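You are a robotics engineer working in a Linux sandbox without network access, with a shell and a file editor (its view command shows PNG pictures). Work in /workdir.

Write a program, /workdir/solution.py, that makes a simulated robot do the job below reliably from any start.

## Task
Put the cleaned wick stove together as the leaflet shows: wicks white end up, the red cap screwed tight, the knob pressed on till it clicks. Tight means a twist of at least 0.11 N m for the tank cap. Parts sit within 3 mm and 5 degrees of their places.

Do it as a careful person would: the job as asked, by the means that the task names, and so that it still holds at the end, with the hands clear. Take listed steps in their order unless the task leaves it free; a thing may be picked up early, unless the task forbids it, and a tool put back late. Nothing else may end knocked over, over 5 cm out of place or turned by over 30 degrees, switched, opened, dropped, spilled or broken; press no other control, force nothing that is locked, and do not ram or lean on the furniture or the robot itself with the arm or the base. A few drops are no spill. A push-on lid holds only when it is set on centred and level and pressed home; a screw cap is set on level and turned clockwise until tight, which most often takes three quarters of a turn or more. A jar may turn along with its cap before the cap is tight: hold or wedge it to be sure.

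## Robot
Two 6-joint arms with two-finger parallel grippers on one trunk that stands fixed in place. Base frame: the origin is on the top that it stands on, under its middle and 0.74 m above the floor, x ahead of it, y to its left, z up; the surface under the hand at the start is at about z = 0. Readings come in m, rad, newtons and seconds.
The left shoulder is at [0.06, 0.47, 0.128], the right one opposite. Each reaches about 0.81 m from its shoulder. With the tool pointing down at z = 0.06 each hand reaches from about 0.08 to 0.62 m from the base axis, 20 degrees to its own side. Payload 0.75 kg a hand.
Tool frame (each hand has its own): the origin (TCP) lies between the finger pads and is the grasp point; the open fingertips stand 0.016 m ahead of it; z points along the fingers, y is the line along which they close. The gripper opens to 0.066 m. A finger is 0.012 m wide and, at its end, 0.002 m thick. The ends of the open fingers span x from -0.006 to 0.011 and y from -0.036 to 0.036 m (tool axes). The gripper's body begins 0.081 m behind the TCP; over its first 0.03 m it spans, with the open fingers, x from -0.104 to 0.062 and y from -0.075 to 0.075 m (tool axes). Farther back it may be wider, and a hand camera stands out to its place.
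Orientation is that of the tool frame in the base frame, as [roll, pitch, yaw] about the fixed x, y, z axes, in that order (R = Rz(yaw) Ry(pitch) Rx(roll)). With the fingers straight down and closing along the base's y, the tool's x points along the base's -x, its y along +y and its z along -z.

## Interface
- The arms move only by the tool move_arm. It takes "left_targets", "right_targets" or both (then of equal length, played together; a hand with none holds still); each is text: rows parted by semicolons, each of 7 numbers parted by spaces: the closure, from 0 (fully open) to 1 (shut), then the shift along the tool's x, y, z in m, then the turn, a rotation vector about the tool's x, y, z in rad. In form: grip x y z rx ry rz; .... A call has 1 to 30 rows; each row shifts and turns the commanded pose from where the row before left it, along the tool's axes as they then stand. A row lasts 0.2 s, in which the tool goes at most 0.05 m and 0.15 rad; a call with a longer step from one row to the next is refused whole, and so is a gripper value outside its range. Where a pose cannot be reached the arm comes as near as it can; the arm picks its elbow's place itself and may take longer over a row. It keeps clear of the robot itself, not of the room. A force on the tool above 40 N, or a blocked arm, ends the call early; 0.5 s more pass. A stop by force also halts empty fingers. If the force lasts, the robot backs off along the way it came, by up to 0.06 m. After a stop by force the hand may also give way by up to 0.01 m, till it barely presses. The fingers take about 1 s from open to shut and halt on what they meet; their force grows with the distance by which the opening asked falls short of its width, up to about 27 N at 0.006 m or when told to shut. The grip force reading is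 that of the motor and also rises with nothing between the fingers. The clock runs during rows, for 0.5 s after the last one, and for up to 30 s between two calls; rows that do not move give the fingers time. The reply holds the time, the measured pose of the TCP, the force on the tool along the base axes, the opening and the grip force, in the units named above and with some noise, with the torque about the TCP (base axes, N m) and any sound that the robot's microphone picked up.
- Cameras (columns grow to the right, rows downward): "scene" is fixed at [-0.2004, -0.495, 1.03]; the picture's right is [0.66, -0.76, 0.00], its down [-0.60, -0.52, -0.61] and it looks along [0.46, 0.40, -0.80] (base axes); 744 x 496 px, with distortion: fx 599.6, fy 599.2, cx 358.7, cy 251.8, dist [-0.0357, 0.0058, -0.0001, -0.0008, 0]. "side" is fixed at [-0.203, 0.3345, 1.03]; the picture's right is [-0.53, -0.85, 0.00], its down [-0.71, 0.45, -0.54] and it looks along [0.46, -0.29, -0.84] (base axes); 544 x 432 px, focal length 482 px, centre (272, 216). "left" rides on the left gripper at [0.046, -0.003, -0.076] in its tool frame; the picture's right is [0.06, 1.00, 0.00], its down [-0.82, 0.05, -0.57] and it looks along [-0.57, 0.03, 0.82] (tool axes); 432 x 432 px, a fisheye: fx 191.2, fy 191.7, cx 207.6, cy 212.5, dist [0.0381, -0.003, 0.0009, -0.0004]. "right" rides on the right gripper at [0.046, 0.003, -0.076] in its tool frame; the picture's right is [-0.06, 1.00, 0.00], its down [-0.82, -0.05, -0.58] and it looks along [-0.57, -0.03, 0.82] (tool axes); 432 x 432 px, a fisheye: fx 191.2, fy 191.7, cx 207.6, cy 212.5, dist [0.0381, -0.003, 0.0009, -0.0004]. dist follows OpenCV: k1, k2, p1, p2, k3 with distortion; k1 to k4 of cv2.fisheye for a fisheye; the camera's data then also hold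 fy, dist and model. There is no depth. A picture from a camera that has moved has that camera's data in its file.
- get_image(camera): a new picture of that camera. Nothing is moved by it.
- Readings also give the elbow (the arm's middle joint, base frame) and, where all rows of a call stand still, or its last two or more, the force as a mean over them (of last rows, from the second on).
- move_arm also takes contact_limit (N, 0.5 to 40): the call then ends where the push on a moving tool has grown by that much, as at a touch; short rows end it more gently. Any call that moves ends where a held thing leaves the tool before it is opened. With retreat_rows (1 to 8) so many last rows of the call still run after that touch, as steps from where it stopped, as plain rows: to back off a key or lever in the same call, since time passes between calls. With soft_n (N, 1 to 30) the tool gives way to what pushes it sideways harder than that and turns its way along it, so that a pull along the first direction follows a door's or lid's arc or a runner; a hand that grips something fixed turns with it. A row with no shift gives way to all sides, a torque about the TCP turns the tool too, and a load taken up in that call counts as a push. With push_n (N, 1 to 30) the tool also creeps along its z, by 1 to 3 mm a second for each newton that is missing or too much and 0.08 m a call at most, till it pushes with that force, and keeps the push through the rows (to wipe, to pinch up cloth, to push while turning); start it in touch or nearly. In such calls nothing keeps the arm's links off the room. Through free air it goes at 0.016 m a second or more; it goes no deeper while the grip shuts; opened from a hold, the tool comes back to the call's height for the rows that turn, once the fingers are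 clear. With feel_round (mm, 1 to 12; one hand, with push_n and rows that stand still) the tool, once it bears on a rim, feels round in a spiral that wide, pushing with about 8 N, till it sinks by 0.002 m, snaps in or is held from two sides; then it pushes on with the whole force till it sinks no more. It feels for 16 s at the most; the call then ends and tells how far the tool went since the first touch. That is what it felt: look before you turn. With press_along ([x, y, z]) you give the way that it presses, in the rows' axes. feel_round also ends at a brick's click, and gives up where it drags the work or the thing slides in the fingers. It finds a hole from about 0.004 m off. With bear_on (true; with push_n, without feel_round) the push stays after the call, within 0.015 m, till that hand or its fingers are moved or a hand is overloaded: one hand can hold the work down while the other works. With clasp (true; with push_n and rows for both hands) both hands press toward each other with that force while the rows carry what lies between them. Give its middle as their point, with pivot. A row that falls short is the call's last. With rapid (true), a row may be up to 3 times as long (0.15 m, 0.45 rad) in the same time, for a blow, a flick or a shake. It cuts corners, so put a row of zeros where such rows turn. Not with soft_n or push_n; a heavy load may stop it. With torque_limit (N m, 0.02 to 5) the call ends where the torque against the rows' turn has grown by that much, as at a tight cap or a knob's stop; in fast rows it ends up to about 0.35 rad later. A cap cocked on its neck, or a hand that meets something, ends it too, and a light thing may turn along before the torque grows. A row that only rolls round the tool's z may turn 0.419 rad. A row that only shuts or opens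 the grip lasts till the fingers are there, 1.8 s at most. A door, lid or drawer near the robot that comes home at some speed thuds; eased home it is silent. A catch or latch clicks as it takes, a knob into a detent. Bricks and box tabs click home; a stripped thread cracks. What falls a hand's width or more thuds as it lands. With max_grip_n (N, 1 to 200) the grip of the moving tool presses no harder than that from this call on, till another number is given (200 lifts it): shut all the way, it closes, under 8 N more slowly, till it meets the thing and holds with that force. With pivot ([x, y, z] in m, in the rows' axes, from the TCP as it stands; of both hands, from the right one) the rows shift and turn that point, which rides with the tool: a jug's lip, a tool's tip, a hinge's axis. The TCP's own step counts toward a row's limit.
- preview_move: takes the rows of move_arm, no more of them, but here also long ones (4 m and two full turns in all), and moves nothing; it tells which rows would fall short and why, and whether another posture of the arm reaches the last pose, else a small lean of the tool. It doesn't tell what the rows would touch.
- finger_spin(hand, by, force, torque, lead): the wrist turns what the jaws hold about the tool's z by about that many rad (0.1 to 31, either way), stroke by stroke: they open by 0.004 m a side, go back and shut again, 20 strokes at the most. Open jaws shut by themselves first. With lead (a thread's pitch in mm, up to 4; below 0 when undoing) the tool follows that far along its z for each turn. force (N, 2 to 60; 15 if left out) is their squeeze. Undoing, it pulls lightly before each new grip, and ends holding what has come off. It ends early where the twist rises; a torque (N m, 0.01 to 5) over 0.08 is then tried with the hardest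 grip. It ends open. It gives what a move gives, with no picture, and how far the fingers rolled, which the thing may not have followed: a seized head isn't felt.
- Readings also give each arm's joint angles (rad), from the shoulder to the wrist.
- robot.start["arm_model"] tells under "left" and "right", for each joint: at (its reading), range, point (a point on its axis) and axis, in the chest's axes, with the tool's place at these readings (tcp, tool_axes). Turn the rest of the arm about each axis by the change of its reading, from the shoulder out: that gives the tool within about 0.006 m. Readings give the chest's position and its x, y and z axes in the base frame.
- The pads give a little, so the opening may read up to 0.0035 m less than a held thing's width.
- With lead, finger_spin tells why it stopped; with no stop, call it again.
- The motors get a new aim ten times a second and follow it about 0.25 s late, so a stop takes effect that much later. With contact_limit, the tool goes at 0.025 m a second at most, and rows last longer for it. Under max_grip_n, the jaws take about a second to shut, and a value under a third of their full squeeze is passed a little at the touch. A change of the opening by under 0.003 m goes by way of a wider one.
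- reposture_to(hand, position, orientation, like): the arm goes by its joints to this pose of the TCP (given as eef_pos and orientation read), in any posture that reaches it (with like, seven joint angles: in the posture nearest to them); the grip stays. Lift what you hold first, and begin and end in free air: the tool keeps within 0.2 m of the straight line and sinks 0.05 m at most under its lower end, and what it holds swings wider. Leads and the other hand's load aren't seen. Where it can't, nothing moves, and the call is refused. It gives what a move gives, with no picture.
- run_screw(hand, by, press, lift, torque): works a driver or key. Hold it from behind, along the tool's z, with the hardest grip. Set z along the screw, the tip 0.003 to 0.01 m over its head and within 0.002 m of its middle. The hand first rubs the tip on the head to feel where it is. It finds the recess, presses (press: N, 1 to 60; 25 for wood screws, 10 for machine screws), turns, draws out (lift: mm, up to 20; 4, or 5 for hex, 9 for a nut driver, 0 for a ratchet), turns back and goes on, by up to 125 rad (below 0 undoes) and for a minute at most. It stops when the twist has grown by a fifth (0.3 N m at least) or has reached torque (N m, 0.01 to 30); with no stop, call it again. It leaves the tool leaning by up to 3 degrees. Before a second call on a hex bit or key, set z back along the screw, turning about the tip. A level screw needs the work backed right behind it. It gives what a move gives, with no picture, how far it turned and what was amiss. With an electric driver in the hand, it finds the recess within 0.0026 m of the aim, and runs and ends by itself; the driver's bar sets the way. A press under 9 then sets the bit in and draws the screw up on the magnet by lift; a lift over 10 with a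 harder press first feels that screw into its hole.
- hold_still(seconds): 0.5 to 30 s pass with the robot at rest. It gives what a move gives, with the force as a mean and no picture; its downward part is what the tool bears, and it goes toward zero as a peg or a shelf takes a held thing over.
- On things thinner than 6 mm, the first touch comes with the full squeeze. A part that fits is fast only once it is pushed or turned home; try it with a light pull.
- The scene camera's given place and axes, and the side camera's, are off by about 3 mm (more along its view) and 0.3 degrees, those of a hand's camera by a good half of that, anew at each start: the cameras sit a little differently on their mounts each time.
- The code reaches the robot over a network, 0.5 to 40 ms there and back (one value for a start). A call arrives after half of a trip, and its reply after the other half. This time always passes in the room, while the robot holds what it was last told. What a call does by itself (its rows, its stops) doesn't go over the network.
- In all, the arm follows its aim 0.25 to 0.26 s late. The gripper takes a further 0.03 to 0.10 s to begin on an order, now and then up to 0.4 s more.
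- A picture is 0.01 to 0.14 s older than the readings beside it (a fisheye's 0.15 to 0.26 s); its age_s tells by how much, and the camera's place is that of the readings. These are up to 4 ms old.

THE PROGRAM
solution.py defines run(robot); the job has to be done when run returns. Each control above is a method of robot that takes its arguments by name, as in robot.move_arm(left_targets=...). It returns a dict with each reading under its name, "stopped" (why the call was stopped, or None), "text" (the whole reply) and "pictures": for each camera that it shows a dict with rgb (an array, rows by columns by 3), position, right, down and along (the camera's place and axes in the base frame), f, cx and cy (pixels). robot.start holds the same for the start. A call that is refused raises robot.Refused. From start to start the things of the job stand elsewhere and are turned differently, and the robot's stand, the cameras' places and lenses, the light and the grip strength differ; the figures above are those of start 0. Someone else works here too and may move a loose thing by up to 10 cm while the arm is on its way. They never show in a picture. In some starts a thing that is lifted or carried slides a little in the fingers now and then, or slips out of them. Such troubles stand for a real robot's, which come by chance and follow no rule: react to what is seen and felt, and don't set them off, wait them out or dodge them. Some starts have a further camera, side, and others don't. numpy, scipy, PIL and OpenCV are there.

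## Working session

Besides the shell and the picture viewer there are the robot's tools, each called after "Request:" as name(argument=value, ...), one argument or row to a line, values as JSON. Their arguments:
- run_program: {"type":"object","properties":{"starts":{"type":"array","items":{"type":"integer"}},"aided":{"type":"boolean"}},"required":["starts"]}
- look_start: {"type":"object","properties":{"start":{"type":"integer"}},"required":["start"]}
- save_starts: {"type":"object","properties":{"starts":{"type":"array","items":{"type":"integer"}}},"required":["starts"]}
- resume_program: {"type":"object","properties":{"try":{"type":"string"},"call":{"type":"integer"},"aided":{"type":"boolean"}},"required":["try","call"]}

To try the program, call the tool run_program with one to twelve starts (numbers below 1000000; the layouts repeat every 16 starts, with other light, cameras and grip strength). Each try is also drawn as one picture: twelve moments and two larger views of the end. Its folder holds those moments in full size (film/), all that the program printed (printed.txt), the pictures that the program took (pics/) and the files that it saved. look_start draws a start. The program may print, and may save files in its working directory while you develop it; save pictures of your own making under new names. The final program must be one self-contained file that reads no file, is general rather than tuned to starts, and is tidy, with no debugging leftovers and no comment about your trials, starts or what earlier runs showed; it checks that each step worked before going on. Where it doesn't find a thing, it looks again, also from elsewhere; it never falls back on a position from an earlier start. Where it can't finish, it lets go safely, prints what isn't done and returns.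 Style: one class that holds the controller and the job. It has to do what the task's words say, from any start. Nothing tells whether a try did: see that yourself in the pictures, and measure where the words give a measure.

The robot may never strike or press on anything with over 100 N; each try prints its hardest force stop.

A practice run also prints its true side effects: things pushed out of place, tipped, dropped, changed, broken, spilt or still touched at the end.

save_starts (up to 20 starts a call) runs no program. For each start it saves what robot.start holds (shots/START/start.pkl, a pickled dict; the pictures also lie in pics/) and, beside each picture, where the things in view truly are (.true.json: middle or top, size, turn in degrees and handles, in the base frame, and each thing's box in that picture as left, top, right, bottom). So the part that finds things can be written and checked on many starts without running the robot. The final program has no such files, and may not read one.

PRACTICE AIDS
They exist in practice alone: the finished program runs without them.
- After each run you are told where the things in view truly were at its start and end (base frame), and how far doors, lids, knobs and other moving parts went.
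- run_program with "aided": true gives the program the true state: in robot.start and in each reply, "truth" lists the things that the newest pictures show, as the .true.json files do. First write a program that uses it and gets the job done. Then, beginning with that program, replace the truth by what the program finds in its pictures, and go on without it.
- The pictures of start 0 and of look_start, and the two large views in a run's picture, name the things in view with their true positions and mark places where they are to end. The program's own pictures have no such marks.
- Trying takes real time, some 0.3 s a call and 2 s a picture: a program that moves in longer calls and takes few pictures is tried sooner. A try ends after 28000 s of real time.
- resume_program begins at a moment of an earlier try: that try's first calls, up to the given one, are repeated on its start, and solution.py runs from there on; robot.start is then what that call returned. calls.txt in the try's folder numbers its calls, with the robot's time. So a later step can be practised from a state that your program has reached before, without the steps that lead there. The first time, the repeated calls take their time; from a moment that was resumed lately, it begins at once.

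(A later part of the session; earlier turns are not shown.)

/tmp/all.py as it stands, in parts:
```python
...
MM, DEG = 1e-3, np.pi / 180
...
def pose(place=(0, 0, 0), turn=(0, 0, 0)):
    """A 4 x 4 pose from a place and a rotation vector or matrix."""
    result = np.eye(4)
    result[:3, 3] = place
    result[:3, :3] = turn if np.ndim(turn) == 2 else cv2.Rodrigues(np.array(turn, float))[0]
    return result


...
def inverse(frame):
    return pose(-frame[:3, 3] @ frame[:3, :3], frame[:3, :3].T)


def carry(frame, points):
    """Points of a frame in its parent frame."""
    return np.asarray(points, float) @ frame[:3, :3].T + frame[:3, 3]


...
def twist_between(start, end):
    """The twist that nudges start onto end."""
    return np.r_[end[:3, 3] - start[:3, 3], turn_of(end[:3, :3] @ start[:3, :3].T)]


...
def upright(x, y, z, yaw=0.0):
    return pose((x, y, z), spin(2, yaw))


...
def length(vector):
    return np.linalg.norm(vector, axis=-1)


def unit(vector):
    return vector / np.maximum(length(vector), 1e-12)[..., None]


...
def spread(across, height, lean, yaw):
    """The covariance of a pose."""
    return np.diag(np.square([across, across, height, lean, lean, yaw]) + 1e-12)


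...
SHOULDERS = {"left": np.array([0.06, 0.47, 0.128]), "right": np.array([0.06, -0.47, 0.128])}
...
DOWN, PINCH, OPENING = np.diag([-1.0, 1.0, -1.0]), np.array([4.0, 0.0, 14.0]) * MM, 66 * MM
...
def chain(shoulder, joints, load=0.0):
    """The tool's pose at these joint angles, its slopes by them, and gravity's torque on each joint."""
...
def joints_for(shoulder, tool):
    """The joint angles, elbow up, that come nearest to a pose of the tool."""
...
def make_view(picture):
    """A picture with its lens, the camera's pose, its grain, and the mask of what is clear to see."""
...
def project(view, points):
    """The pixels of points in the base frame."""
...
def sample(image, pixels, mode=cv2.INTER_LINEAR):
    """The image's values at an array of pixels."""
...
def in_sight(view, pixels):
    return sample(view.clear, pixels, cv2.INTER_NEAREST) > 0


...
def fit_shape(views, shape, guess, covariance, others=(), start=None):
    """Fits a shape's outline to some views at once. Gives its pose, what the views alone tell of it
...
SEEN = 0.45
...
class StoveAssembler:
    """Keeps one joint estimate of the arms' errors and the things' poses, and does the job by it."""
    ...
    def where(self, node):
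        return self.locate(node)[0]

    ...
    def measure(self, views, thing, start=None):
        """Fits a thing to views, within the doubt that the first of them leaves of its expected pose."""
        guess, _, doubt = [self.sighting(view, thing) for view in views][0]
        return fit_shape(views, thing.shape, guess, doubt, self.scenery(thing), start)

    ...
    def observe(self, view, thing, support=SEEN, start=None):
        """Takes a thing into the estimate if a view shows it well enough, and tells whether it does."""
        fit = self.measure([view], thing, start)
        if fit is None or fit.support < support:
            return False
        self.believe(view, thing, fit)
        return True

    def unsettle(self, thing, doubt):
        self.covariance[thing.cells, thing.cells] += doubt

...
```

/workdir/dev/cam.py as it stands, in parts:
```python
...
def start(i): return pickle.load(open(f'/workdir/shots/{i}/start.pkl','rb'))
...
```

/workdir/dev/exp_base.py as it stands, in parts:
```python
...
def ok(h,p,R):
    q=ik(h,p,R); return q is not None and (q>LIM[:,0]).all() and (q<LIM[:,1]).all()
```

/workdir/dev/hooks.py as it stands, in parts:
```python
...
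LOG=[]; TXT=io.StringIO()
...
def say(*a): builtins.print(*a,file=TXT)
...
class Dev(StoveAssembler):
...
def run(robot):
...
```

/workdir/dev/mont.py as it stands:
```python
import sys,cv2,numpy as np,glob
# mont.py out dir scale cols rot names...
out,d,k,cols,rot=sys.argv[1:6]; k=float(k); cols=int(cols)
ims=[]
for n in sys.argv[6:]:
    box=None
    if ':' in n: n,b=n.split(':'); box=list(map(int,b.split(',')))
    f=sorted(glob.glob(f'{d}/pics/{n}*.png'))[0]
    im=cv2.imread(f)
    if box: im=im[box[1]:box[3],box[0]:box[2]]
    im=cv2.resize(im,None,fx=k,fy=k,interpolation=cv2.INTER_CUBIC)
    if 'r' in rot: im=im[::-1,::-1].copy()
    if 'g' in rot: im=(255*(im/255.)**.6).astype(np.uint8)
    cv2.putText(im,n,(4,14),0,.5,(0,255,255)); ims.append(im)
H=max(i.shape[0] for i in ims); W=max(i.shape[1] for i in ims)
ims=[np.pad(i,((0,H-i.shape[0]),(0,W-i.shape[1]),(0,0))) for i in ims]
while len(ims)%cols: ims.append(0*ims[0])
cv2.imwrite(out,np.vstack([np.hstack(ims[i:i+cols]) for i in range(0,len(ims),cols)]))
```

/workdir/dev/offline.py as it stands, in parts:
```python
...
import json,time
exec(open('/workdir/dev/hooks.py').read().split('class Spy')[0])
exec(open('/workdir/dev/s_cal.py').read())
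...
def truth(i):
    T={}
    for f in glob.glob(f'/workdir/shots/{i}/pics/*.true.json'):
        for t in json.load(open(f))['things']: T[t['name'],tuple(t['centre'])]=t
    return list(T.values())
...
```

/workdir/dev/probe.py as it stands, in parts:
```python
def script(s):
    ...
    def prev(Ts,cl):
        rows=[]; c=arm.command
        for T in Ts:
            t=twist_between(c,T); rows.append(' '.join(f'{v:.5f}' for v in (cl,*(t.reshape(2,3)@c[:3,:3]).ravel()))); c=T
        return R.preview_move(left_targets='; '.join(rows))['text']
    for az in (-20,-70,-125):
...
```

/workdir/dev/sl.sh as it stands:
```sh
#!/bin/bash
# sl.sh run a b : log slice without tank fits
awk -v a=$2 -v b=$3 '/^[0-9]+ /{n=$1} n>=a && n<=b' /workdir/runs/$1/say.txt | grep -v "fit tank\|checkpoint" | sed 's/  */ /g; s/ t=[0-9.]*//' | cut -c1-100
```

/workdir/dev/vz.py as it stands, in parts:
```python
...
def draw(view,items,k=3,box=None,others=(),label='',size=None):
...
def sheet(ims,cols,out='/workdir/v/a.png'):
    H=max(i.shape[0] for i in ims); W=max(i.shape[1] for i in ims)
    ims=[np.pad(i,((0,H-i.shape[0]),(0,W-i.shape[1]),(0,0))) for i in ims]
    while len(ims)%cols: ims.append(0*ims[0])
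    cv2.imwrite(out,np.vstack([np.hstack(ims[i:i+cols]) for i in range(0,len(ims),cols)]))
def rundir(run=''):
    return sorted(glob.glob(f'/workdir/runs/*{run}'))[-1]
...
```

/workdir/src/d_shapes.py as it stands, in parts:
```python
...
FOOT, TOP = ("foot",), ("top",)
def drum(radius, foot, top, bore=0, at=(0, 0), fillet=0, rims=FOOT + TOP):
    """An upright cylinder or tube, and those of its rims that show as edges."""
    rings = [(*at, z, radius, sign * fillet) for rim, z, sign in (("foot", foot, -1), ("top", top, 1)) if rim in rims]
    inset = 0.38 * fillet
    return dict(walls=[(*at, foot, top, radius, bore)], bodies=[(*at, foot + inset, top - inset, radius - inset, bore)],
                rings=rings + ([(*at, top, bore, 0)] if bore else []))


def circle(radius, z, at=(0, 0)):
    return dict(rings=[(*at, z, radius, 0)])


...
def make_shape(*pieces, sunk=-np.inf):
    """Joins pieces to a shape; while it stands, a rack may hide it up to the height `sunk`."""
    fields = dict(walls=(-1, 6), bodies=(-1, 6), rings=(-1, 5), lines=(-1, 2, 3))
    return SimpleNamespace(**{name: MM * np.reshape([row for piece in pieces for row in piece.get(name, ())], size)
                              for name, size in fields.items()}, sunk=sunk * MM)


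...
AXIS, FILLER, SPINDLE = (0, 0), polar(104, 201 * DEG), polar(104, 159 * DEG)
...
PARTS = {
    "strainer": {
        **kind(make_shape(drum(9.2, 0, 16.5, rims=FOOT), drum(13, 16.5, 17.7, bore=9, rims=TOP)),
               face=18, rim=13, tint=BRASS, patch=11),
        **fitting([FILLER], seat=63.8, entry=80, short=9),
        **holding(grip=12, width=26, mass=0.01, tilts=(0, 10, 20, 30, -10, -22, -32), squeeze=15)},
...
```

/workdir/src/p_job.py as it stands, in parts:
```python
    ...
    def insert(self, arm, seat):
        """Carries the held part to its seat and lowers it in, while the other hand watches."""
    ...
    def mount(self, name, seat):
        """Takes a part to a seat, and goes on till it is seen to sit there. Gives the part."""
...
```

```bash
cd /workdir && cat dev/vz.py dev/sv.py dev/retry.py; sed -n 1,45p src/c_vision.py
```

```text
import sys,glob,os,pickle; sys.path.insert(0,'/workdir/dev')
SRC=''.join(open(f).read() for f in sorted(glob.glob('/workdir/src/*.py'))); open('/tmp/all.py','w').write(SRC); exec(compile(SRC,'/tmp/all.py','exec'))
np.set_printoptions(suppress=True,linewidth=200,precision=2)
import exp_base
def oldpics(run):
    d=glob.glob(f'/workdir/runs/{run}')[0]
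    L=pickle.load(open(d+'/log.pkl','rb'))
    names=[os.path.basename(f)[:3] for f in sorted(glob.glob(d+'/pics/*.png')) if not os.path.basename(f).startswith('000')]
    out={}
    for n,e in zip(names,[e for e in L if 'cam' in e]):
        p=e['r']['pictures'][e['cam']]
        v=make_view(p); v.raw=p['rgb']; v.name=h=e['cam']; v.tag=e['tag']
        if h in('left','right'):
            l=e['last']; v.tool=pose(l[h+'_eef_pos'],Rotation.from_euler('xyz',l[h+'_orientation']).as_matrix()); v.q=exp_base.q6(h,l[h+'_joint angles']); v.w=l[h+'_gripper_width']; v.last=l
        out[n]=v
    return out
def draw(view,items,k=3,box=None,others=(),label='',size=None):
    pts=[]
    for i,(shape,frame) in enumerate(items):
        pr=edge_probes(view,shape,frame,list(others)+items[:i]+items[i+1:],2)
        if pr is None: continue
        w=(pr.strength*np.exp(-.5*(pr.offsets/.7)**2)).max(1)
        pts+=list(zip(pr.pixels,w))
    H,W=view.clear.shape
    if box is None:
        a=np.array([p for p,w in pts]) if pts else np.array([[0,0],[W,H]]); c=(a.min(0)+a.max(0))/2; r=min(max((a.max(0)-a.min(0)).max()/2+10,30),min(H,W)//2-1)
        c=np.clip(c,r,[W-r,H-r]); box=[int(c[0]-r),int(c[1]-r)]; box+=[box[0]+int(2*r),box[1]+int(2*r)]
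    if size: k=size/(box[2]-box[0])
    im=cv2.resize(np.ascontiguousarray(view.raw[box[1]:box[3],box[0]:box[2],::-1]),None,fx=k,fy=k,interpolation=cv2.INTER_CUBIC)
    im=(255*(im/255.)**.7).astype(np.uint8)
    for p,w in pts:
        q=((p-box[:2]+.5)*k-.5)*16
        cv2.circle(im,(int(q[0]),int(q[1])),12,(0,255,0) if w>.25 else (255,0,255),-1,cv2.LINE_AA,4)
    cv2.putText(im,label,(3,14),0,.5,(0,255,255))
    return im
def sheet(ims,cols,out='/workdir/v/a.png'):
    H=max(i.shape[0] for i in ims); W=max(i.shape[1] for i in ims)
    ims=[np.pad(i,((0,H-i.shape[0]),(0,W-i.shape[1]),(0,0))) for i in ims]
    while len(ims)%cols: ims.append(0*ims[0])
    cv2.imwrite(out,np.vstack([np.hstack(ims[i:i+cols]) for i in range(0,len(ims),cols)]))
def rundir(run=''):
    return sorted(glob.glob(f'/workdir/runs/*{run}'))[-1]
def views(run=''):
    out={}
    for e in pickle.load(open(rundir(run)+'/log.pkl','rb')):
        v=make_view(e['pic']); v.read=v.pose; v.raw=e['pic']['rgb']; sh=v.clear.shape
        v.__dict__.update(e); v.clear=np.unpackbits(e['clear'])[:sh[0]*sh[1]].reshape(sh); out[e['n']]=v
    return out
def shp(n): return TANK['shape'] if n=='tank' else PARTS[n]['shape'] if n in PARTS else make_shape(filling(17,0,22,[(0,0)]),circle(7,22))
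def show(v,only=None,size=600,full=False,fit=False,plain=False):
    T=[(n,v.pose@f) for n,g,f,s in v.fits if n!='fingers'] if fit else v.things
    it=[(shp(n),f) for n,f in T if only is None or n in only]; ot=[(shp(n),f) for n,f in v.things if only is not None and n not in only]
    return draw(v,[] if plain else it,others=ot,size=size,box=[0,0,v.raw.shape[1],v.raw.shape[0]] if full is True else full or None,label=f'{v.n} {v.name} {v.tag}')
from vz import *
# sv.py run size cols spec...   spec = n[:names][:f(ull)|p(lain)|t(fit)|x0,y0,x1,y1]
V=views(sys.argv[1]); ims=[]
for s in sys.argv[4:]:
    a=s.split(':')+['','','']
    ims.append(show(V[int(a[0])],a[1].split(',') if a[1] else None,int(sys.argv[2]),list(map(int,a[3].split(','))) if a[3] else 'f' in a[2] or 'p' in a[2],'t' in a[2],'p' in a[2]))
sheet(ims,int(sys.argv[3]))
import glob,sys,re,collections
tot=collections.Counter(); ag=collections.Counter()
for g in sys.argv[2:]:
  for f in sorted(glob.glob(f'runs/{g}_*/say.txt')):
    cur=None; L=[]
    for l in open(f):
        m=re.match(r'\d+ ===== (\w+) (\w+) tilt (-?\d+)',l)
        if m: cur=m.group(1); hd=m.group(2)[0]+m.group(3); tot[cur]+=1; L=[]
        m=re.match(r'\d+\s+at (\w+) \[(.*?)\]',l)
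        if m:
            v=[float(x) for x in m.group(2).split()]
            L.append('%.1f,%.1f,%.0f'%tuple(v))
        if 'NOTE again' in l: ag[cur]+=1; L.append('AGAIN')
        if 'SEATED' in l and cur==sys.argv[1]: print(f[5:16],hd,' '.join(L[1:]))
print({k:(ag[k],tot[k]) for k in tot})

# ---------------------------------------------------------------- pictures

def make_view(picture):
    """A picture with its lens, the camera's pose, its grain, and the mask of what is clear to see."""
    u, _, v = np.linalg.svd(np.array([picture[k] for k in ("right", "down", "along")], float).T)
    rgb = np.asarray(picture["rgb"], np.float32)
    view = SimpleNamespace(
        pose=pose(picture["position"], u @ v),
        focal=np.array([picture["f"], picture.get("fy", picture["f"])]),
        centre=np.array([picture["cx"], picture["cy"]]),
        dist=np.array(picture.get("dist", np.zeros(5)), float),
        fisheye=picture.get("model") == "fisheye",
        rgb=cv2.GaussianBlur(rgb, (0, 0), 0.55),
        clear=np.zeros(rgb.shape[:2], np.uint8))
    view.clear[3:-3, 3:-3] = 1
    middle = view.rgb[40:200, 80:-80]
    view.grain = np.percentile(length(middle[:, 1:] - middle[:, :-1]), 35)
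    if view.fisheye:
        rows, columns = np.indices(view.clear.shape)
        view.clear[np.hypot(columns - view.centre[0], rows - view.centre[1]) > 1.12 * view.focal[0]] = 0
    return view


def project(view, points):
    """The pixels of points in the base frame."""
    x, y, z = np.moveaxis(carry(inverse(view.pose), points), -1, 0)
    if view.fisheye:
        radius = np.maximum(np.hypot(x, y), 1e-9)
        angle = np.minimum(np.arctan2(radius, z), 1.7)
        scale = angle * np.polyval([*view.dist[3::-1], 1], angle ** 2) / radius
        flat = x * scale, y * scale
    else:
        k1, k2, p1, p2, k3 = view.dist
        x, y = np.clip([x / np.maximum(z, 1e-3), y / np.maximum(z, 1e-3)], -1.2, 1.2)
        r2 = x * x + y * y
        scale = np.polyval([k3, k2, k1, 1], r2)
        flat = (x * scale + 2 * p1 * x * y + p2 * (r2 + 2 * x * x),
                y * scale + 2 * p2 * x * y + p1 * (r2 + 2 * y * y))
    return np.stack(flat, -1) * view.focal + view.centre


def sample(image, pixels, mode=cv2.INTER_LINEAR):
    """The image's values at an array of pixels."""
    grid = np.asarray(pixels, np.float32)
```

```bash
cd /workdir && cat > dev/replay.py <<'E'
# replay.py run [last pic] : feeds a run's pictures to the program (ideal motion); writes runs/rp_<start>/{say.txt,log.pkl}
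from vz import *
import json,re
if len(sys.argv)>3: exec(open(sys.argv[3]).read())
CK=None; exec(open('/workdir/dev/hooks.py').read())
d=rundir(sys.argv[1]); st=d.split('start')[1]; last=int(sys.argv[2])
num=lambda f:int(os.path.basename(f).split('_')[0])
F=[f for f in sorted(glob.glob(d+'/pics/*.png'),key=num) if 0<num(f)<=last]
class Fake:
    class Refused(Exception): pass
    def __init__(s):
        s.start=pickle.load(open(f'/workdir/shots/{st}/start.pkl','rb')); s.r=dict(s.start,stopped=None,text=''); s.mount={}
        for h in SHOULDERS: s.mount[h]=inverse(pose(s.r[h+'_eef_pos'],Rotation.from_euler('xyz',s.r[h+'_orientation']).as_matrix()))@make_view(s.start['pictures'][h]).pose
    def put(s,h,T): s.r[h+'_eef_pos']=T[:3,3]; s.r[h+'_orientation']=Rotation.from_matrix(T[:3,:3]).as_euler('xyz'); return s.r
    def move_arm(s,**k):
        a=S.left if 'left_targets' in k else S.right
        s.r[a.name+'_gripper_width']=(1-a.closure)*OPENING if a.closure<1 else PARTS[S.tag]['width']-.001
        return s.put(a.name,a.command)
    def reposture_to(s,hand,position,orientation,like): return s.put(hand,pose(position,Rotation.from_euler('xyz',orientation).as_matrix()))
    def hold_still(s,seconds):
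        f=F.pop(0); s.h=f[:-4].split('_')[-1]; s.p=dict(json.load(open(f[:-4]+'.json')),rgb=cv2.imread(f)[...,::-1]); S.robot.n=num(f)-1
        return s.put(s.h,make_view(s.p).pose@inverse(s.mount[s.h]))
    def get_image(s,camera):
        assert camera==s.h,'diverged'; return dict(s.r,pictures={camera:s.p})
Dev.command_for=lambda s,arm,joints,way: chain(arm.shoulder,joints).tool
_look=Dev.look
def look(s,arm): s.robot.n=num(F[0])-2; return _look(s,arm)
Dev.look=look
_track=StoveAssembler.track; TR=[]
def track(s,views,thing,slip):
    TR.append((s.robot.n,pickle.dumps(({k:v for k,v in s.__dict__.items() if k!='robot'},views,thing,slip)))); return _track(s,views,thing,slip)
Dev.track=track
os.makedirs(f'/workdir/runs/rp_{st}',exist_ok=True); os.chdir(f'/workdir/runs/rp_{st}')
Dev.clear_hands=lambda s:None
S=Dev(Fake())
try: S.run()
except (IndexError,AssertionError) as e: print(repr(e),S.robot.n)
pickle.dump(LOG,open('log.pkl','wb')); open('say.txt','w').write(TXT.getvalue()); pickle.dump(dict(TR),open('tracks.pkl','wb'))
E
time python3 dev/replay.py 031_start6011 148; bash dev/sl.sh rp_6011 64 200 | grep -v "travel\|settle"
```

```text
IndexError('list index out of range') 155
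68 look left strainer
 fit strainer s=0.80 n=0 sh=1 chi=1 [0.7 -1.3 -1.9] [0.2 0.0 0.0]
 fit strainer s=0.80 n=0 sh=1 chi=1 [0.7 -1.3 -2.0] [0.2 0.0 0.0]
74 look left strainer
 fit strainer s=0.70 n=0 sh=1 chi=1 [0.2 -0.8 -0.3] [0.0 0.0 0.0]
 fit strainer s=0.70 n=0 sh=1 chi=0 [0.3 -1.0 -0.4] [0.0 -0.0 -0.0]
80 look left strainer
 fit strainer s=0.70 n=0 sh=1 chi=3 [-0.3 1.1 -1.4] [0.0 -0.0 -0.0]
 fit strainer s=0.70 n=0 sh=1 chi=0 [-0.3 1.2 -1.3] [0.1 -0.1 -0.0]
80 inhand strainer w=25.0 s=0.70 [1.5 0.0 0.9] [-0.1 0.2 0.2]
82 look right strainer
86 look right strainer
88 look left strainer
 fit strainer s=0.57 n=0 sh=1 chi=1 [0.1 0.8 0.4] [0.6 -0.1 -0.0]
 fit strainer s=0.57 n=0 sh=1 chi=0 [0.1 1.2 0.7] [0.9 -0.2 -0.0]
88 inhand strainer w=25.0 s=0.57 [1.9 0.1 0.5] [-0.2 0.8 0.2]
88 at strainer [-0.3 -0.1 42.4] [0.4 0.0 0.3] F [0.2 -0.1 0.5]
96 look left strainer
98 look right strainer
 fit strainer s=0.60 n=0 sh=1 chi=0 [-0.0 -0.1 -0.0] [-0.2 -0.0 0.0]
 fit strainer s=0.60 n=0 sh=1 chi=0 [-0.1 -0.3 -0.1] [-0.4 0.2 0.0]
98 inhand strainer w=25.0 s=0.60 [1.8 0.1 0.6] [-0.2 0.7 0.2]
103 at strainer [-0.0 0.0 7.0] [-0.0 -0.0 0.0] F [0.2 -0.1 0.5]
108 look left strainer
 fit strainer s=0.63 n=0 sh=1 chi=0 [0.0 0.0 0.0] [-0.0 0.0 -0.0]
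 fit strainer s=0.63 n=0 sh=1 chi=0 [0.1 -0.2 -0.1] [-0.2 -0.1 -0.0]
108 inhand strainer w=25.0 s=0.63 [1.8 0.1 0.6] [-0.2 0.6 0.2]
108 at strainer [0.1 -1.2 8.3] [-0.6 -0.2 0.4] F [0.2 -0.1 0.5]
112 look left strainer
114 look right strainer
 fit strainer s=0.56 n=0 sh=1 chi=1 [0.1 -0.6 -0.3] [0.4 -0.0 0.0]
 fit strainer s=0.58 n=0 sh=1 chi=0 [0.1 0.0 -0.0] [1.9 0.0 0.0]
114 at strainer [0.1 -0.5 -0.1] [0.1 0.0 0.0] F [0.2 -0.1 0.5]
114 SEATED strainer [0.0 0.0 0.0] [0.0 -0.0 -0.0]
114 ===== knob left tilt 0 cost 0.30 [208.3 166.3 2.0]
119 look left knob
 fit knob s=0.62 n=0 sh=1 chi=1 [1.7 -0.4 2.2] [0.1 -0.1 -0.0]
 fit knob s=0.62 n=0 sh=1 chi=1 [1.7 -0.4 2.2] [0.1 -0.1 -0.0]
125 look left knob
 fit knob s=0.56 n=0 sh=1 chi=0 [-0.2 0.1 0.2] [0.0 -0.2 -0.0]
 fit knob s=0.56 n=0 sh=1 chi=0 [-0.2 0.1 0.2] [0.0 -0.2 -0.0]
130 look left knob
 fit knob s=0.76 n=0 sh=1 chi=4 [0.9 -0.1 0.2] [0.4 3.5 -0.0]
 fit knob s=0.76 n=0 sh=1 chi=0 [1.0 -0.1 0.1] [0.6 3.5 -0.0]
130 inhand knob w=27.0 s=0.76 [-1.4 -0.1 -0.5] [-0.4 3.3 0.1]
133 look right knob
141 look right knob
143 look left knob
 fit knob s=0.69 n=0 sh=1 chi=1 [0.0 -0.2 -0.8] [0.6 0.3 0.0]
 fit knob s=0.68 n=0 sh=1 chi=0 [0.0 -0.2 -0.9] [0.7 0.4 0.0]
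143 inhand knob w=27.0 s=0.69 [-1.5 0.0 0.1] [-0.2 4.0 0.0]
143 at knob [-1.1 -1.0 39.1] [0.4 0.4 -0.5] F [0.2 -0.1 0.5]
146 look left knob
148 look right knob
 fit knob s=0.60 n=0 sh=1 chi=0 [-0.0 -0.1 -0.3] [0.0 0.3 0.0]
 fit knob s=0.60 n=0 sh=1 chi=0 [-0.0 -0.2 -0.4] [-0.1 0.7 0.0]
148 inhand knob w=27.0 s=0.60 [-1.6 0.0 0.3] [0.0 4.0 -0.0]
154 at knob [-0.0 0.0 3.0] [0.0 -0.0 -0.0] F [0.2 -0.1 0.5]
155 at knob [-0.0 0.0 -2.0] [0.0 -0.0 -0.0] F [0.2 -0.1 0.5]
real	0m35.580s
user	0m47.440s
sys	0m1.931s
```

```bash
cd /workdir && cat > /tmp/a.py <<'E'
import sys; sys.path.insert(0,'/workdir/dev')
from vz import *
import json
st=pickle.load(open('/workdir/shots/6011/start.pkl','rb')); h='left'
M=inverse(pose(st[h+'_eef_pos'],Rotation.from_euler('xyz',st[h+'_orientation']).as_matrix()))@make_view(st['pictures'][h]).pose
for n in (125,130,143,146,161,165,178,193):
    f=f'/workdir/runs/031_start6011/pics/{n}_left'; p=dict(json.load(open(f+'.json')),rgb=cv2.imread(f+'.png')); T=make_view(p).pose@inverse(M)
    print(n,T[:3,3]/MM,carry(T,PINCH)/MM,T[:3,2],joints_for(SHOULDERS[h],T))
E
python3 /tmp/a.py; python3 dev/mont.py v/s6011.png runs/031_start6011 1.6 2 g 146 161
```

```text
125 [211.27 163.54  29.12] [207.17 163.07  15.16] [-0.01 -0.02 -1.  ] [-1.1   0.15  2.09 -0.02  0.89 -1.14]
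130 [210.28 166.14  67.1 ] [206.13 165.82  53.14] [-0.01 -0.01 -1.  ] [-1.1   0.08  2.04 -0.02  1.02 -1.15]
143 [234.16 -40.35 145.42] [233.66 -37.4  131.17] [-0.02 -0.07 -1.  ] [-1.22  0.64  0.89 -0.05  1.55  0.3 ]
146 [235.13 -39.96 126.36] [234.69 -37.02 112.11] [-0.02 -0.07 -1.  ] [-1.22  0.64  0.96 -0.04  1.48  0.3 ]
161 [222.5  -35.89 112.25] [221.36 -28.98  99.49] [-0.08  0.21 -0.97] [-1.26  1.    0.34 -0.01  2.03  0.3 ]
165 [207.71 163.41  60.7 ] [203.46 163.15  46.77] [-0.02 -0.01 -1.  ] [-1.11  0.09  2.04 -0.02  1.01 -1.14]
178 [216.05 163.96  23.67] [207.54 163.09  11.89] [-0.34 -0.05 -0.94] [-0.92  0.27  1.98 -0.35  1.09 -0.78]
193 [213.65 161.18  21.59] [205.04 160.1    9.9 ] [-0.35 -0.06 -0.94] [-0.93  0.28  1.98 -0.37  1.08 -0.79]
```

View /workdir/v/s6011.png

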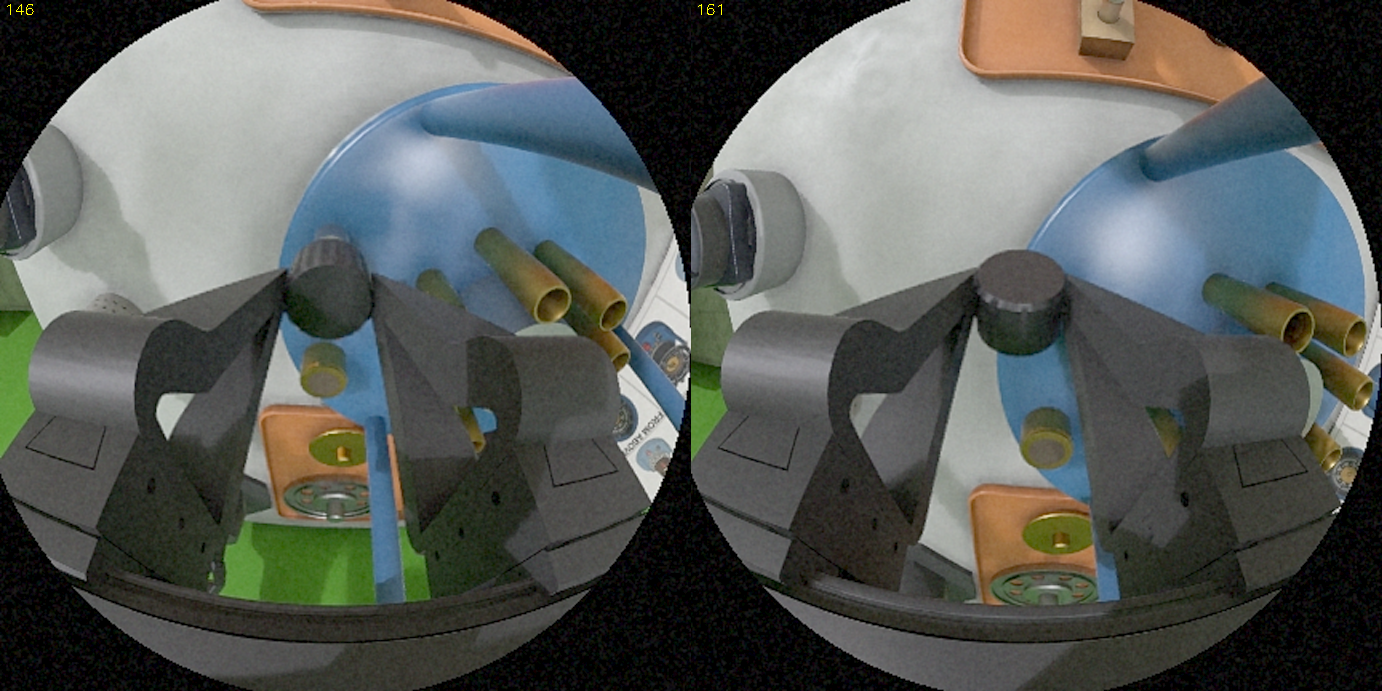

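```bash
cd /workdir && cat > dev/jump.py <<'E'
from vz import *
TR=pickle.load(open(f'/workdir/runs/rp_{sys.argv[1]}/tracks.pkl','rb')); rng=np.random.default_rng(1)
for n in map(int,sys.argv[2:]):
  out=[]
  for k in range(40):
    d,views,thing,slip=pickle.loads(TR[n]); s=object.__new__(StoveAssembler); s.__dict__.update(d)
    s.state=s.state+rng.multivariate_normal(0*s.state,s.covariance,check_valid='ignore')*.3
    b=s.where(thing); near=s.measure(views,thing); s.unsettle(thing,slip); f=s.measure(views,thing); s.unsettle(thing,-slip)
    r=s.track(views,thing,slip); t=twist_between(b,s.where(thing))
    out.append((length(twist_between(b,f.pose)[3:])/DEG,near.support,f.support,length(t[:3])/MM,length(t[3:])/DEG))
  print(n); print(np.array(sorted(out))[[0,20,-5,-4,-3,-2,-1]]); print(np.max(out,0))
E
python3 dev/jump.py 6011 130 143 148
```

```text
130
[[1.74 0.75 0.76 0.88 1.61]
 [3.81 0.76 0.76 0.96 3.65]
 [4.72 0.75 0.74 0.64 4.38]
 [5.07 0.75 0.75 1.01 4.61]
 [5.32 0.75 0.75 0.79 4.83]
 [5.81 0.76 0.75 0.47 5.3 ]
 [6.07 0.75 0.75 0.67 5.54]]
[6.07 0.76 0.76 1.51 5.54]
143
[[0.04 0.69 0.68 0.52 0.11]
 [0.9  0.68 0.68 0.6  0.59]
 [1.38 0.68 0.69 0.69 1.23]
 [1.79 0.69 0.69 0.64 1.56]
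 [1.84 0.69 0.69 0.23 1.62]
 [1.88 0.69 0.68 1.02 1.63]
 [2.07 0.68 0.68 0.68 1.82]]
[2.07 0.7  0.7  1.02 1.82]
148
[[0.38 0.59 0.6  0.22 0.11]
 [0.8  0.6  0.6  0.17 0.24]
 [9.1  0.59 0.63 0.26 0.39]
 [9.1  0.6  0.64 0.2  0.16]
 [9.12 0.59 0.63 0.32 0.21]
 [9.32 0.6  0.63 0.3  0.21]
 [9.49 0.6  0.62 0.09 0.2 ]]
[9.49 0.61 0.64 0.44 0.39]
```

```bash
cd /workdir && cat > /tmp/b.py <<'E'
import sys; sys.path.insert(0,'/workdir/dev')
from vz import *
TR=pickle.load(open(f'/workdir/runs/rp_6011/tracks.pkl','rb')); rng=np.random.default_rng(1); ims=[]
for k in range(120):
    d,views,thing,slip=pickle.loads(TR[148]); s=object.__new__(StoveAssembler); s.__dict__.update(d)
    s.state=s.state+rng.multivariate_normal(0*s.state,s.covariance,check_valid='ignore')*.4
    b=s.where(thing); near=s.measure(views,thing); s.unsettle(thing,slip); f=s.measure(views,thing)
    t=twist_between(b,f.pose)
    if length(t[3:])>5*DEG:
        for v in views: s.observe(v,thing,.85*SEEN,f.pose)
        u=twist_between(b,s.where(thing))
        print('%.3f %.3f'%(near.support,f.support),t[:3]/MM,t[3:]/DEG,u[:3]/MM,u[3:]/DEG)
        if not ims:
          for v in views:
            v.raw=v.log['pic']['rgb']
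            c=project(v,carry(near.pose,(0,0,.01))).astype(int); r=42 if v is views[0] else 22; box=[*(c-r),*(c+r)]
            ims+=[draw(v,x,size=420,box=box) for x in ([],[(thing.shape,near.pose)],[(thing.shape,s.where(thing))])]
sheet(ims,3)
E
python3 /tmp/b.py | sort -k2 | tail -20
```

```text
0.607 0.621 [-0.03  0.31  2.99] [-9.3   0.07  0.06] [-0.11  0.42  2.89] [-8.33 -0.22  0.06]
0.594 0.622 [-0.14  0.15  2.9 ] [-9.92  0.39 -0.01] [-0.17  0.24  2.9 ] [-9.46  0.34 -0.01]
0.591 0.622 [-0.28  0.15  2.75] [-9.43  0.94 -0.11] [-0.4   0.22  2.73] [-9.14  1.25 -0.15]
0.593 0.623 [-0.07  0.44  3.01] [-9.21  0.56 -0.06] [-0.16  0.61  2.96] [-7.87  0.39 -0.05]
0.582 0.623 [-0.22  0.36  3.12] [-9.57  0.75 -0.05] [-0.3   0.55  3.13] [-8.34  0.43 -0.01]
0.606 0.624 [-0.13  0.25  2.67] [-8.84 -0.05  0.08] [-0.2   0.34  2.66] [-8.5  -0.02  0.06]
0.576 0.625 [-0.25  0.37  2.96] [-9.21  1.21 -0.14] [-0.29  0.5   2.9 ] [-8.22  0.96 -0.12]
0.596 0.625 [0.06 0.56 3.62] [-10.04  -0.35   0.1 ] [0.1  0.52 3.7 ] [-10.81  -0.85   0.18]
0.592 0.626 [-0.06  0.52  3.07] [-8.62  0.53 -0.04] [-0.14  0.66  3.14] [-8.1   0.44 -0.03]
0.589 0.626 [-0.12  0.34  3.01] [-9.77  0.64 -0.05] [-0.18  0.47  2.99] [-8.96  0.61 -0.07]
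0.597 0.627 [-0.04  0.28  2.79] [-9.21  0.41 -0.03] [-0.1   0.41  2.72] [-8.06  0.26  0.  ]
0.582 0.627 [-0.23  0.22  2.61] [-9.11  0.96 -0.11] [-0.32  0.38  2.61] [-8.12  0.76 -0.09]
0.596 0.628 [-0.01  0.27  2.72] [-9.26  0.24 -0.01] [-0.1   0.41  2.67] [-8.13  0.12 -0.  ]
0.595 0.629 [-0.08  0.24  2.87] [-9.36  0.43 -0.02] [-0.16  0.33  2.89] [-9.    0.41 -0.03]
0.600 0.629 [-0.08  0.47  3.21] [-8.83  0.11  0.04] [-0.14  0.56  3.19] [-8.31 -0.09  0.06]
0.587 0.629 [-0.13  0.29  2.93] [-9.71  0.77 -0.09] [-0.19  0.44  2.82] [-8.33  0.63 -0.08]
0.588 0.630 [-0.23  0.35  2.75] [-9.4   1.21 -0.16] [-0.3   0.44  2.71] [-8.75  1.04 -0.12]
0.597 0.631 [-0.03  0.37  3.  ] [-9.25  0.38 -0.03] [-0.11  0.48  2.93] [-8.26  0.37 -0.03]
0.601 0.632 [-0.12  0.37  2.98] [-9.03  0.56 -0.03] [-0.19  0.47  2.97] [-8.57  0.6  -0.04]
0.589 0.632 [-0.21  0.46  3.27] [-9.57  0.94 -0.12] [-0.35  0.54  3.27] [-9.36  1.37 -0.17]
```

View /workdir/v/a.png

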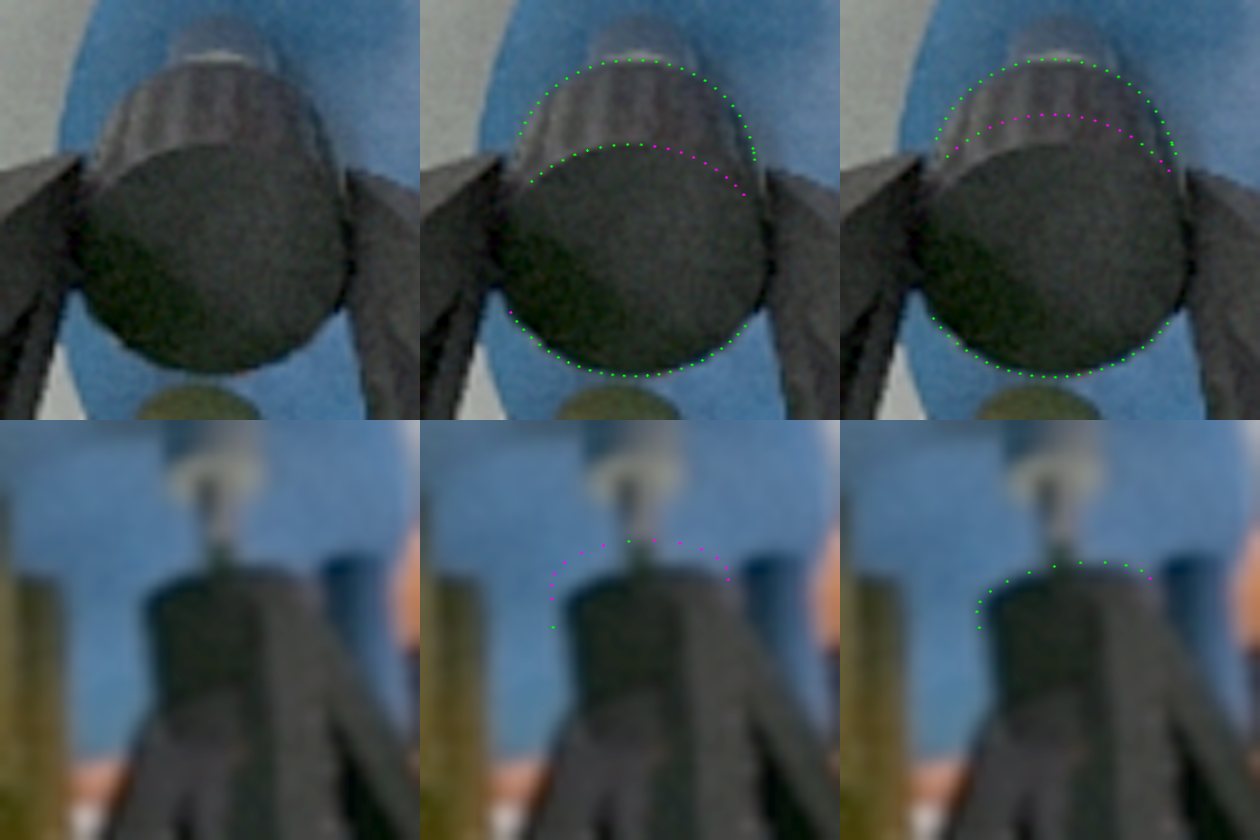

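```bash
cd /workdir && cat > dev/rings.py <<'E'
from vz import *
import json
for f in glob.glob('/workdir/shots/6011/pics/*true.json')[:1]:
    T=json.load(open(f)); T=T['things'] if isinstance(T,dict) else T
R,Z=np.arange(9,20.1,.25),np.arange(66,108.1,.5); ims=[]
VV=[v for r in ('028_start4001','028_start4002','028_start4005','028_start4009','028_start4011','028_start4015') for v in views(r).values() if v.tag in('ring','wick','inner','spreader')]
print({t['name']:(t.get('size'),t['centre']) for v in VV for t in (v.truth['things'] if isinstance(v.truth,dict) else v.truth) if t['name'] in('wick knob','tank cap')})
for at in (SPINDLE,FILLER):
  acc=np.zeros((2,2,len(Z),len(R)))
  for v in VV:
    T=dict(v.things)['tank']; eye=carry(inverse(T),v.pose[:3,3])/MM; a0=np.arctan2(eye[1]-at[1],eye[0]-at[0])
    gy,gx=np.gradient(v.rgb,axis=(0,1))
    for k in (0,1):
        a=a0+k*np.pi+np.linspace(-1.3,1.3,15)
        def px(a):
            P=np.stack(np.broadcast_arrays(at[0]+R[None,:,None]*np.cos(a),at[1]+R[None,:,None]*np.sin(a),Z[:,None,None]),-1)*MM
            return project(v,carry(T,P.reshape(len(Z),-1,3)))
        p=px(a); t=unit(px(a+.01)-p); ok=in_sight(v,p)
        g=length(sample(gx,p)*t[...,1:]-sample(gy,p)*t[...,:1]); g=g/(g+8)
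        w=(200/length(eye-(*at,90)))**2
        acc[k,0]+=w*(g*ok).reshape(len(Z),len(R),-1).sum(-1); acc[k,1]+=w*ok.reshape(len(Z),len(R),-1).sum(-1)
  for k in (0,1):
    m=acc[k,0]/acc[k,1]; pk=(m==ndimage.maximum_filter(m,7)); i,j=np.nonzero(pk)
    print('near far'.split()[k],sorted([(round(m[a,b],2),R[b],Z[a]) for a,b in zip(i,j)])[::-1][:5])
    ims.append(cv2.resize(cv2.applyColorMap(np.uint8(255*m[::-1]/m.max()),2),None,fx=6,fy=6,interpolation=0))
sheet(ims,4)
E
python3 dev/rings.py | sed 's/np.float64//g'; grep -h "inhand knob" runs/028*/say.txt | awk '{$1=$2=$3="";print}' | head -24
```

```text
{'tank cap': ([0.036, 0.036, 0.018], [0.238, -0.116, 0.08])}
near [((0.66), (14.0), (80.0)), ((0.61), (14.0), (100.0)), ((0.59), (12.75), (101.5)), ((0.59), (12.5), (99.0)), ((0.52), (11.75), (66.0))]
far [((0.74), (13.75), (99.5)), ((0.41), (16.75), (75.0)), ((0.31), (20.0), (108.0)), ((0.27), (9.0), (77.0)), ((0.27), (9.0), (66.0))]
near [((0.65), (17.5), (70.0)), ((0.63), (18.0), (90.0)), ((0.32), (9.0), (108.0))]
far [((0.82), (16.75), (88.5)), ((0.31), (20.0), (108.0)), ((0.26), (9.0), (66.0)), ((0.18), (9.0), (80.0))]
   w=27.2 s=0.75 [-1.2 -0.2 -1.5] [-0.4 3.6 -0.2]
   w=27.2 s=0.73 [-0.8 0.2 -0.7] [-0.0 4.4 -0.4]
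   w=27.2 s=0.63 [-0.6 0.2 -1.5] [0.4 4.3 -0.4]
   w=27.2 s=0.68 [-0.7 0.2 -1.3] [0.6 4.2 -0.4]
   w=27.0 s=0.76 [-0.2 -0.3 1.0] [-1.3 3.3 -0.2]
   w=27.0 s=0.69 [0.2 0.2 1.7] [-0.7 4.2 -0.3]
   w=27.0 s=0.59 [0.2 0.2 1.9] [-0.4 4.0 -0.3]
   w=27.0 s=0.66 [0.5 0.3 2.0] [0.5 8.0 -0.5]
   w=27.0 s=0.74 [-0.2 -0.2 1.6] [-0.8 3.3 -0.1]
   w=27.0 s=0.67 [-0.3 0.4 2.1] [-0.3 3.8 -0.2]
   w=27.0 s=0.59 [0.1 0.5 1.5] [0.1 3.8 -0.2]
   w=27.0 s=0.68 [-0.6 0.8 1.9] [0.2 3.9 -0.2]
   w=27.0 s=0.66 [-0.7 0.8 2.3] [0.5 3.9 -0.2]
   w=27.0 s=0.63 [-0.3 0.7 1.7] [0.8 3.8 -0.2]
   w=27.0 s=0.65 [-0.3 0.8 2.2] [1.5 7.9 -0.4]
   w=27.0 s=0.71 [-0.6 -0.1 2.8] [-0.3 3.7 -0.1]
   w=27.0 s=0.66 [-0.6 0.2 2.7] [0.1 4.1 -0.3]
   w=27.0 s=0.56 [-0.6 0.4 2.7] [0.2 4.2 -0.4]
   w=27.0 s=0.63 [-0.6 0.5 2.6] [0.4 4.1 -0.4]
   w=27.0 s=0.77 [-1.0 -0.3 0.5] [-0.6 3.7 0.0]
   w=26.6 s=0.66 [-1.2 0.4 0.5] [-0.9 4.0 -0.2]
   w=26.6 s=0.59 [-1.3 0.4 0.7] [-0.6 3.9 -0.2]
   w=26.6 s=0.65 [-1.3 0.5 0.8] [-0.6 3.8 -0.2]
   w=27.3 s=0.71 [0.9 0.3 -0.0] [0.5 -2.6 -0.4]
```

```bash
cd /workdir && cat > dev/knobcal.py <<'E'
from vz import *
import re
# close views of a seated part: fit with candidate shapes, report pose relative to the seat
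name=sys.argv[1]; cache=f'/tmp/{name}_views.pkl'
if not os.path.exists(cache):
    D=[]
    for d in sorted(glob.glob('/workdir/runs/02[68]_*')):
        V=[v for v in views(d.split('/')[-1]).values() if v.tag==name]; own=[v for v in V if v.name==V[0].name]
        D.append((d[-4:],own[1],own[2],own[-2],own[-1],V[-1]))
    pickle.dump(D,open(cache,'wb'))
D=pickle.load(open(cache,'rb'))
for rf,rt,h in eval(sys.argv[2]):
    sh=make_shape(drum(rf,0,h-.8,rims=FOOT),circle(rt,h)); out=[]
    for d,pre,lift,held,free,side in D:
        row=[]
        for v in (held,free,side):
            T=dict(v.things)['tank']@pose(MM*np.array([*SPINDLE,80]))
            f=fit_shape([v],sh,T,spread(2*MM,3*MM,6*DEG,0)); t=twist_between(T,f.pose); row+=[f.support,t[2]/MM,t[3:]@v.tool[:3,1]/DEG]
        for v in (pre,):
            T=upright(*dict(v.things)[name][:2,3],.004)
            f=fit_shape([v],sh,T,spread(2*MM,3*MM,6*DEG,0)); t=twist_between(T,f.pose); row+=[f.support,t[2]/MM,t[3:]@v.tool[:3,1]/DEG]
        out.append(row)
    print((rf,rt,h),np.median(out,0),'\n     sd',np.std(out,0))
E
python3 dev/knobcal.py knob "[(14,13.4,20.8),(14,13.7,19.6),(13.7,13.4,19.8),(13.7,13.2,20.3),(13.6,13.1,20.8)]"; python3 - <<'E'
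import sys; sys.path.insert(0,'/workdir/dev')
from vz import *
D=pickle.load(open('/tmp/knob_views.pkl','rb')); ims=[]
for row in D[5:8]:
  for v,r in zip(row[1:],(45,45,45,36,16)):
    c=project(v,carry(dict(v.things)['knob'],(0,0,.01))).astype(int); ims.append(draw(v,[],size=280,box=[*(c-r),*(c+r)]))
sheet(ims,5)
E
```

```text
Traceback (most recent call last):
  File "/workdir/dev/knobcal.py", line 20, in <module>
    T=upright(*dict(v.things)[name][:2,3],.004)
               ~~~~~~~~~~~~~~^^^^^^
KeyError: 'knob'
```

View /workdir/v/a.png

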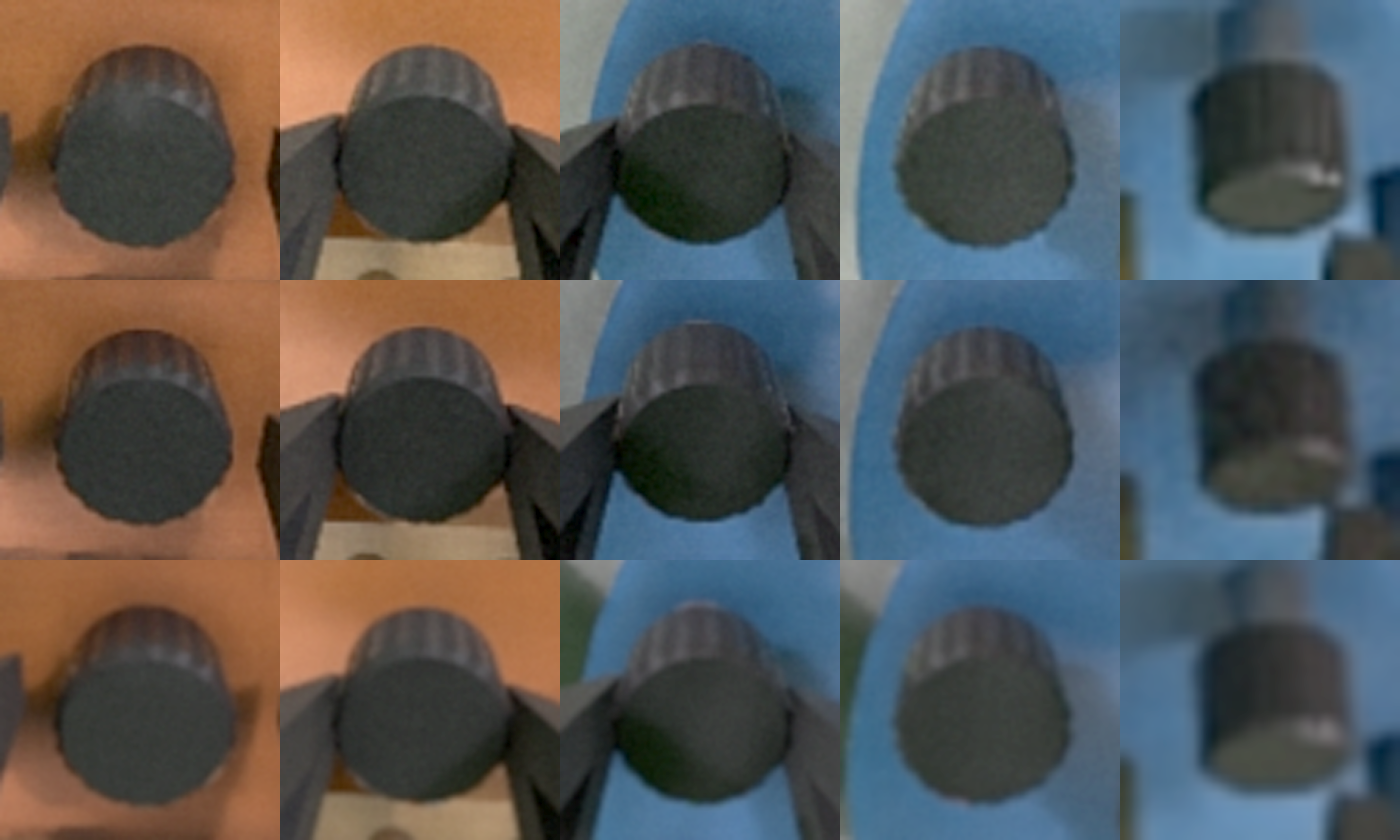

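```bash
cd /workdir && sed -i 's/for d,pre,lift,held,free,side in D:/for d,pre,lift,held,free,side in [r for r in D if name in dict(r[1].things)]:/; s/drum(rf,0,h-.8,rims=FOOT)/drum(rf,0,min(20,h-.8),rims=FOOT)/' dev/knobcal.py; python3 dev/knobcal.py knob "[(14,13.4,20.8),(14,13.7,19.6),(13.75,12.7,22),(13.75,12.9,22),(13.75,13,21.5),(13.5,12.8,22),(14,12.8,22)]"
```

```text
(14, 13.4, 20.8) [ 0.66 -2.08 -0.47  0.63 -0.14 -2.81  0.71 -0.88  2.95  0.62 -0.09 -3.33] 
     sd [0.04 0.89 2.99 0.03 1.5  3.46 0.06 0.26 2.2  0.04 0.93 2.32]
(14, 13.7, 19.6) [ 0.66 -1.1   1.4   0.64  0.02 -1.27  0.72 -0.32 -0.13  0.62  0.21 -1.39] 
     sd [0.04 0.89 2.97 0.03 1.07 3.23 0.05 0.26 0.56 0.04 0.66 1.66]
(13.75, 12.7, 22) [ 0.64 -0.96 -3.14  0.62 -0.01  0.18  0.72 -1.41  2.43  0.6  -0.09  0.59] 
     sd [0.04 0.91 2.98 0.04 2.3  3.52 0.06 0.27 1.29 0.04 1.38 3.48]
(13.75, 12.9, 22) [ 0.65 -1.64 -2.45  0.61  2.52 -4.73  0.71 -1.48  2.94  0.6   1.3  -5.15] 
     sd [0.05 0.88 3.   0.03 2.11 3.42 0.06 0.27 1.2  0.03 1.18 2.77]
(13.75, 13, 21.5) [ 0.66 -1.36 -1.78  0.63 -0.74  1.48  0.74 -1.11  2.38  0.61  1.22 -4.54] 
     sd [0.05 0.89 3.01 0.03 1.82 3.35 0.06 0.27 1.51 0.03 1.09 2.74]
(13.5, 12.8, 22) [ 0.66 -0.93 -2.24  0.63  2.93 -4.65  0.73 -1.32  2.43  0.61  2.34 -4.84] 
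     sd [0.05 0.89 2.99 0.03 1.94 3.29 0.06 0.26 2.23 0.04 1.01 1.84]
(14, 12.8, 22) [ 0.65 -1.72 -3.38  0.61  2.66 -6.78  0.68 -1.53  2.95  0.6  -1.26  0.57] 
     sd [0.04 0.93 2.96 0.04 2.46 3.77 0.07 0.29 1.27 0.04 1.33 2.96]
```

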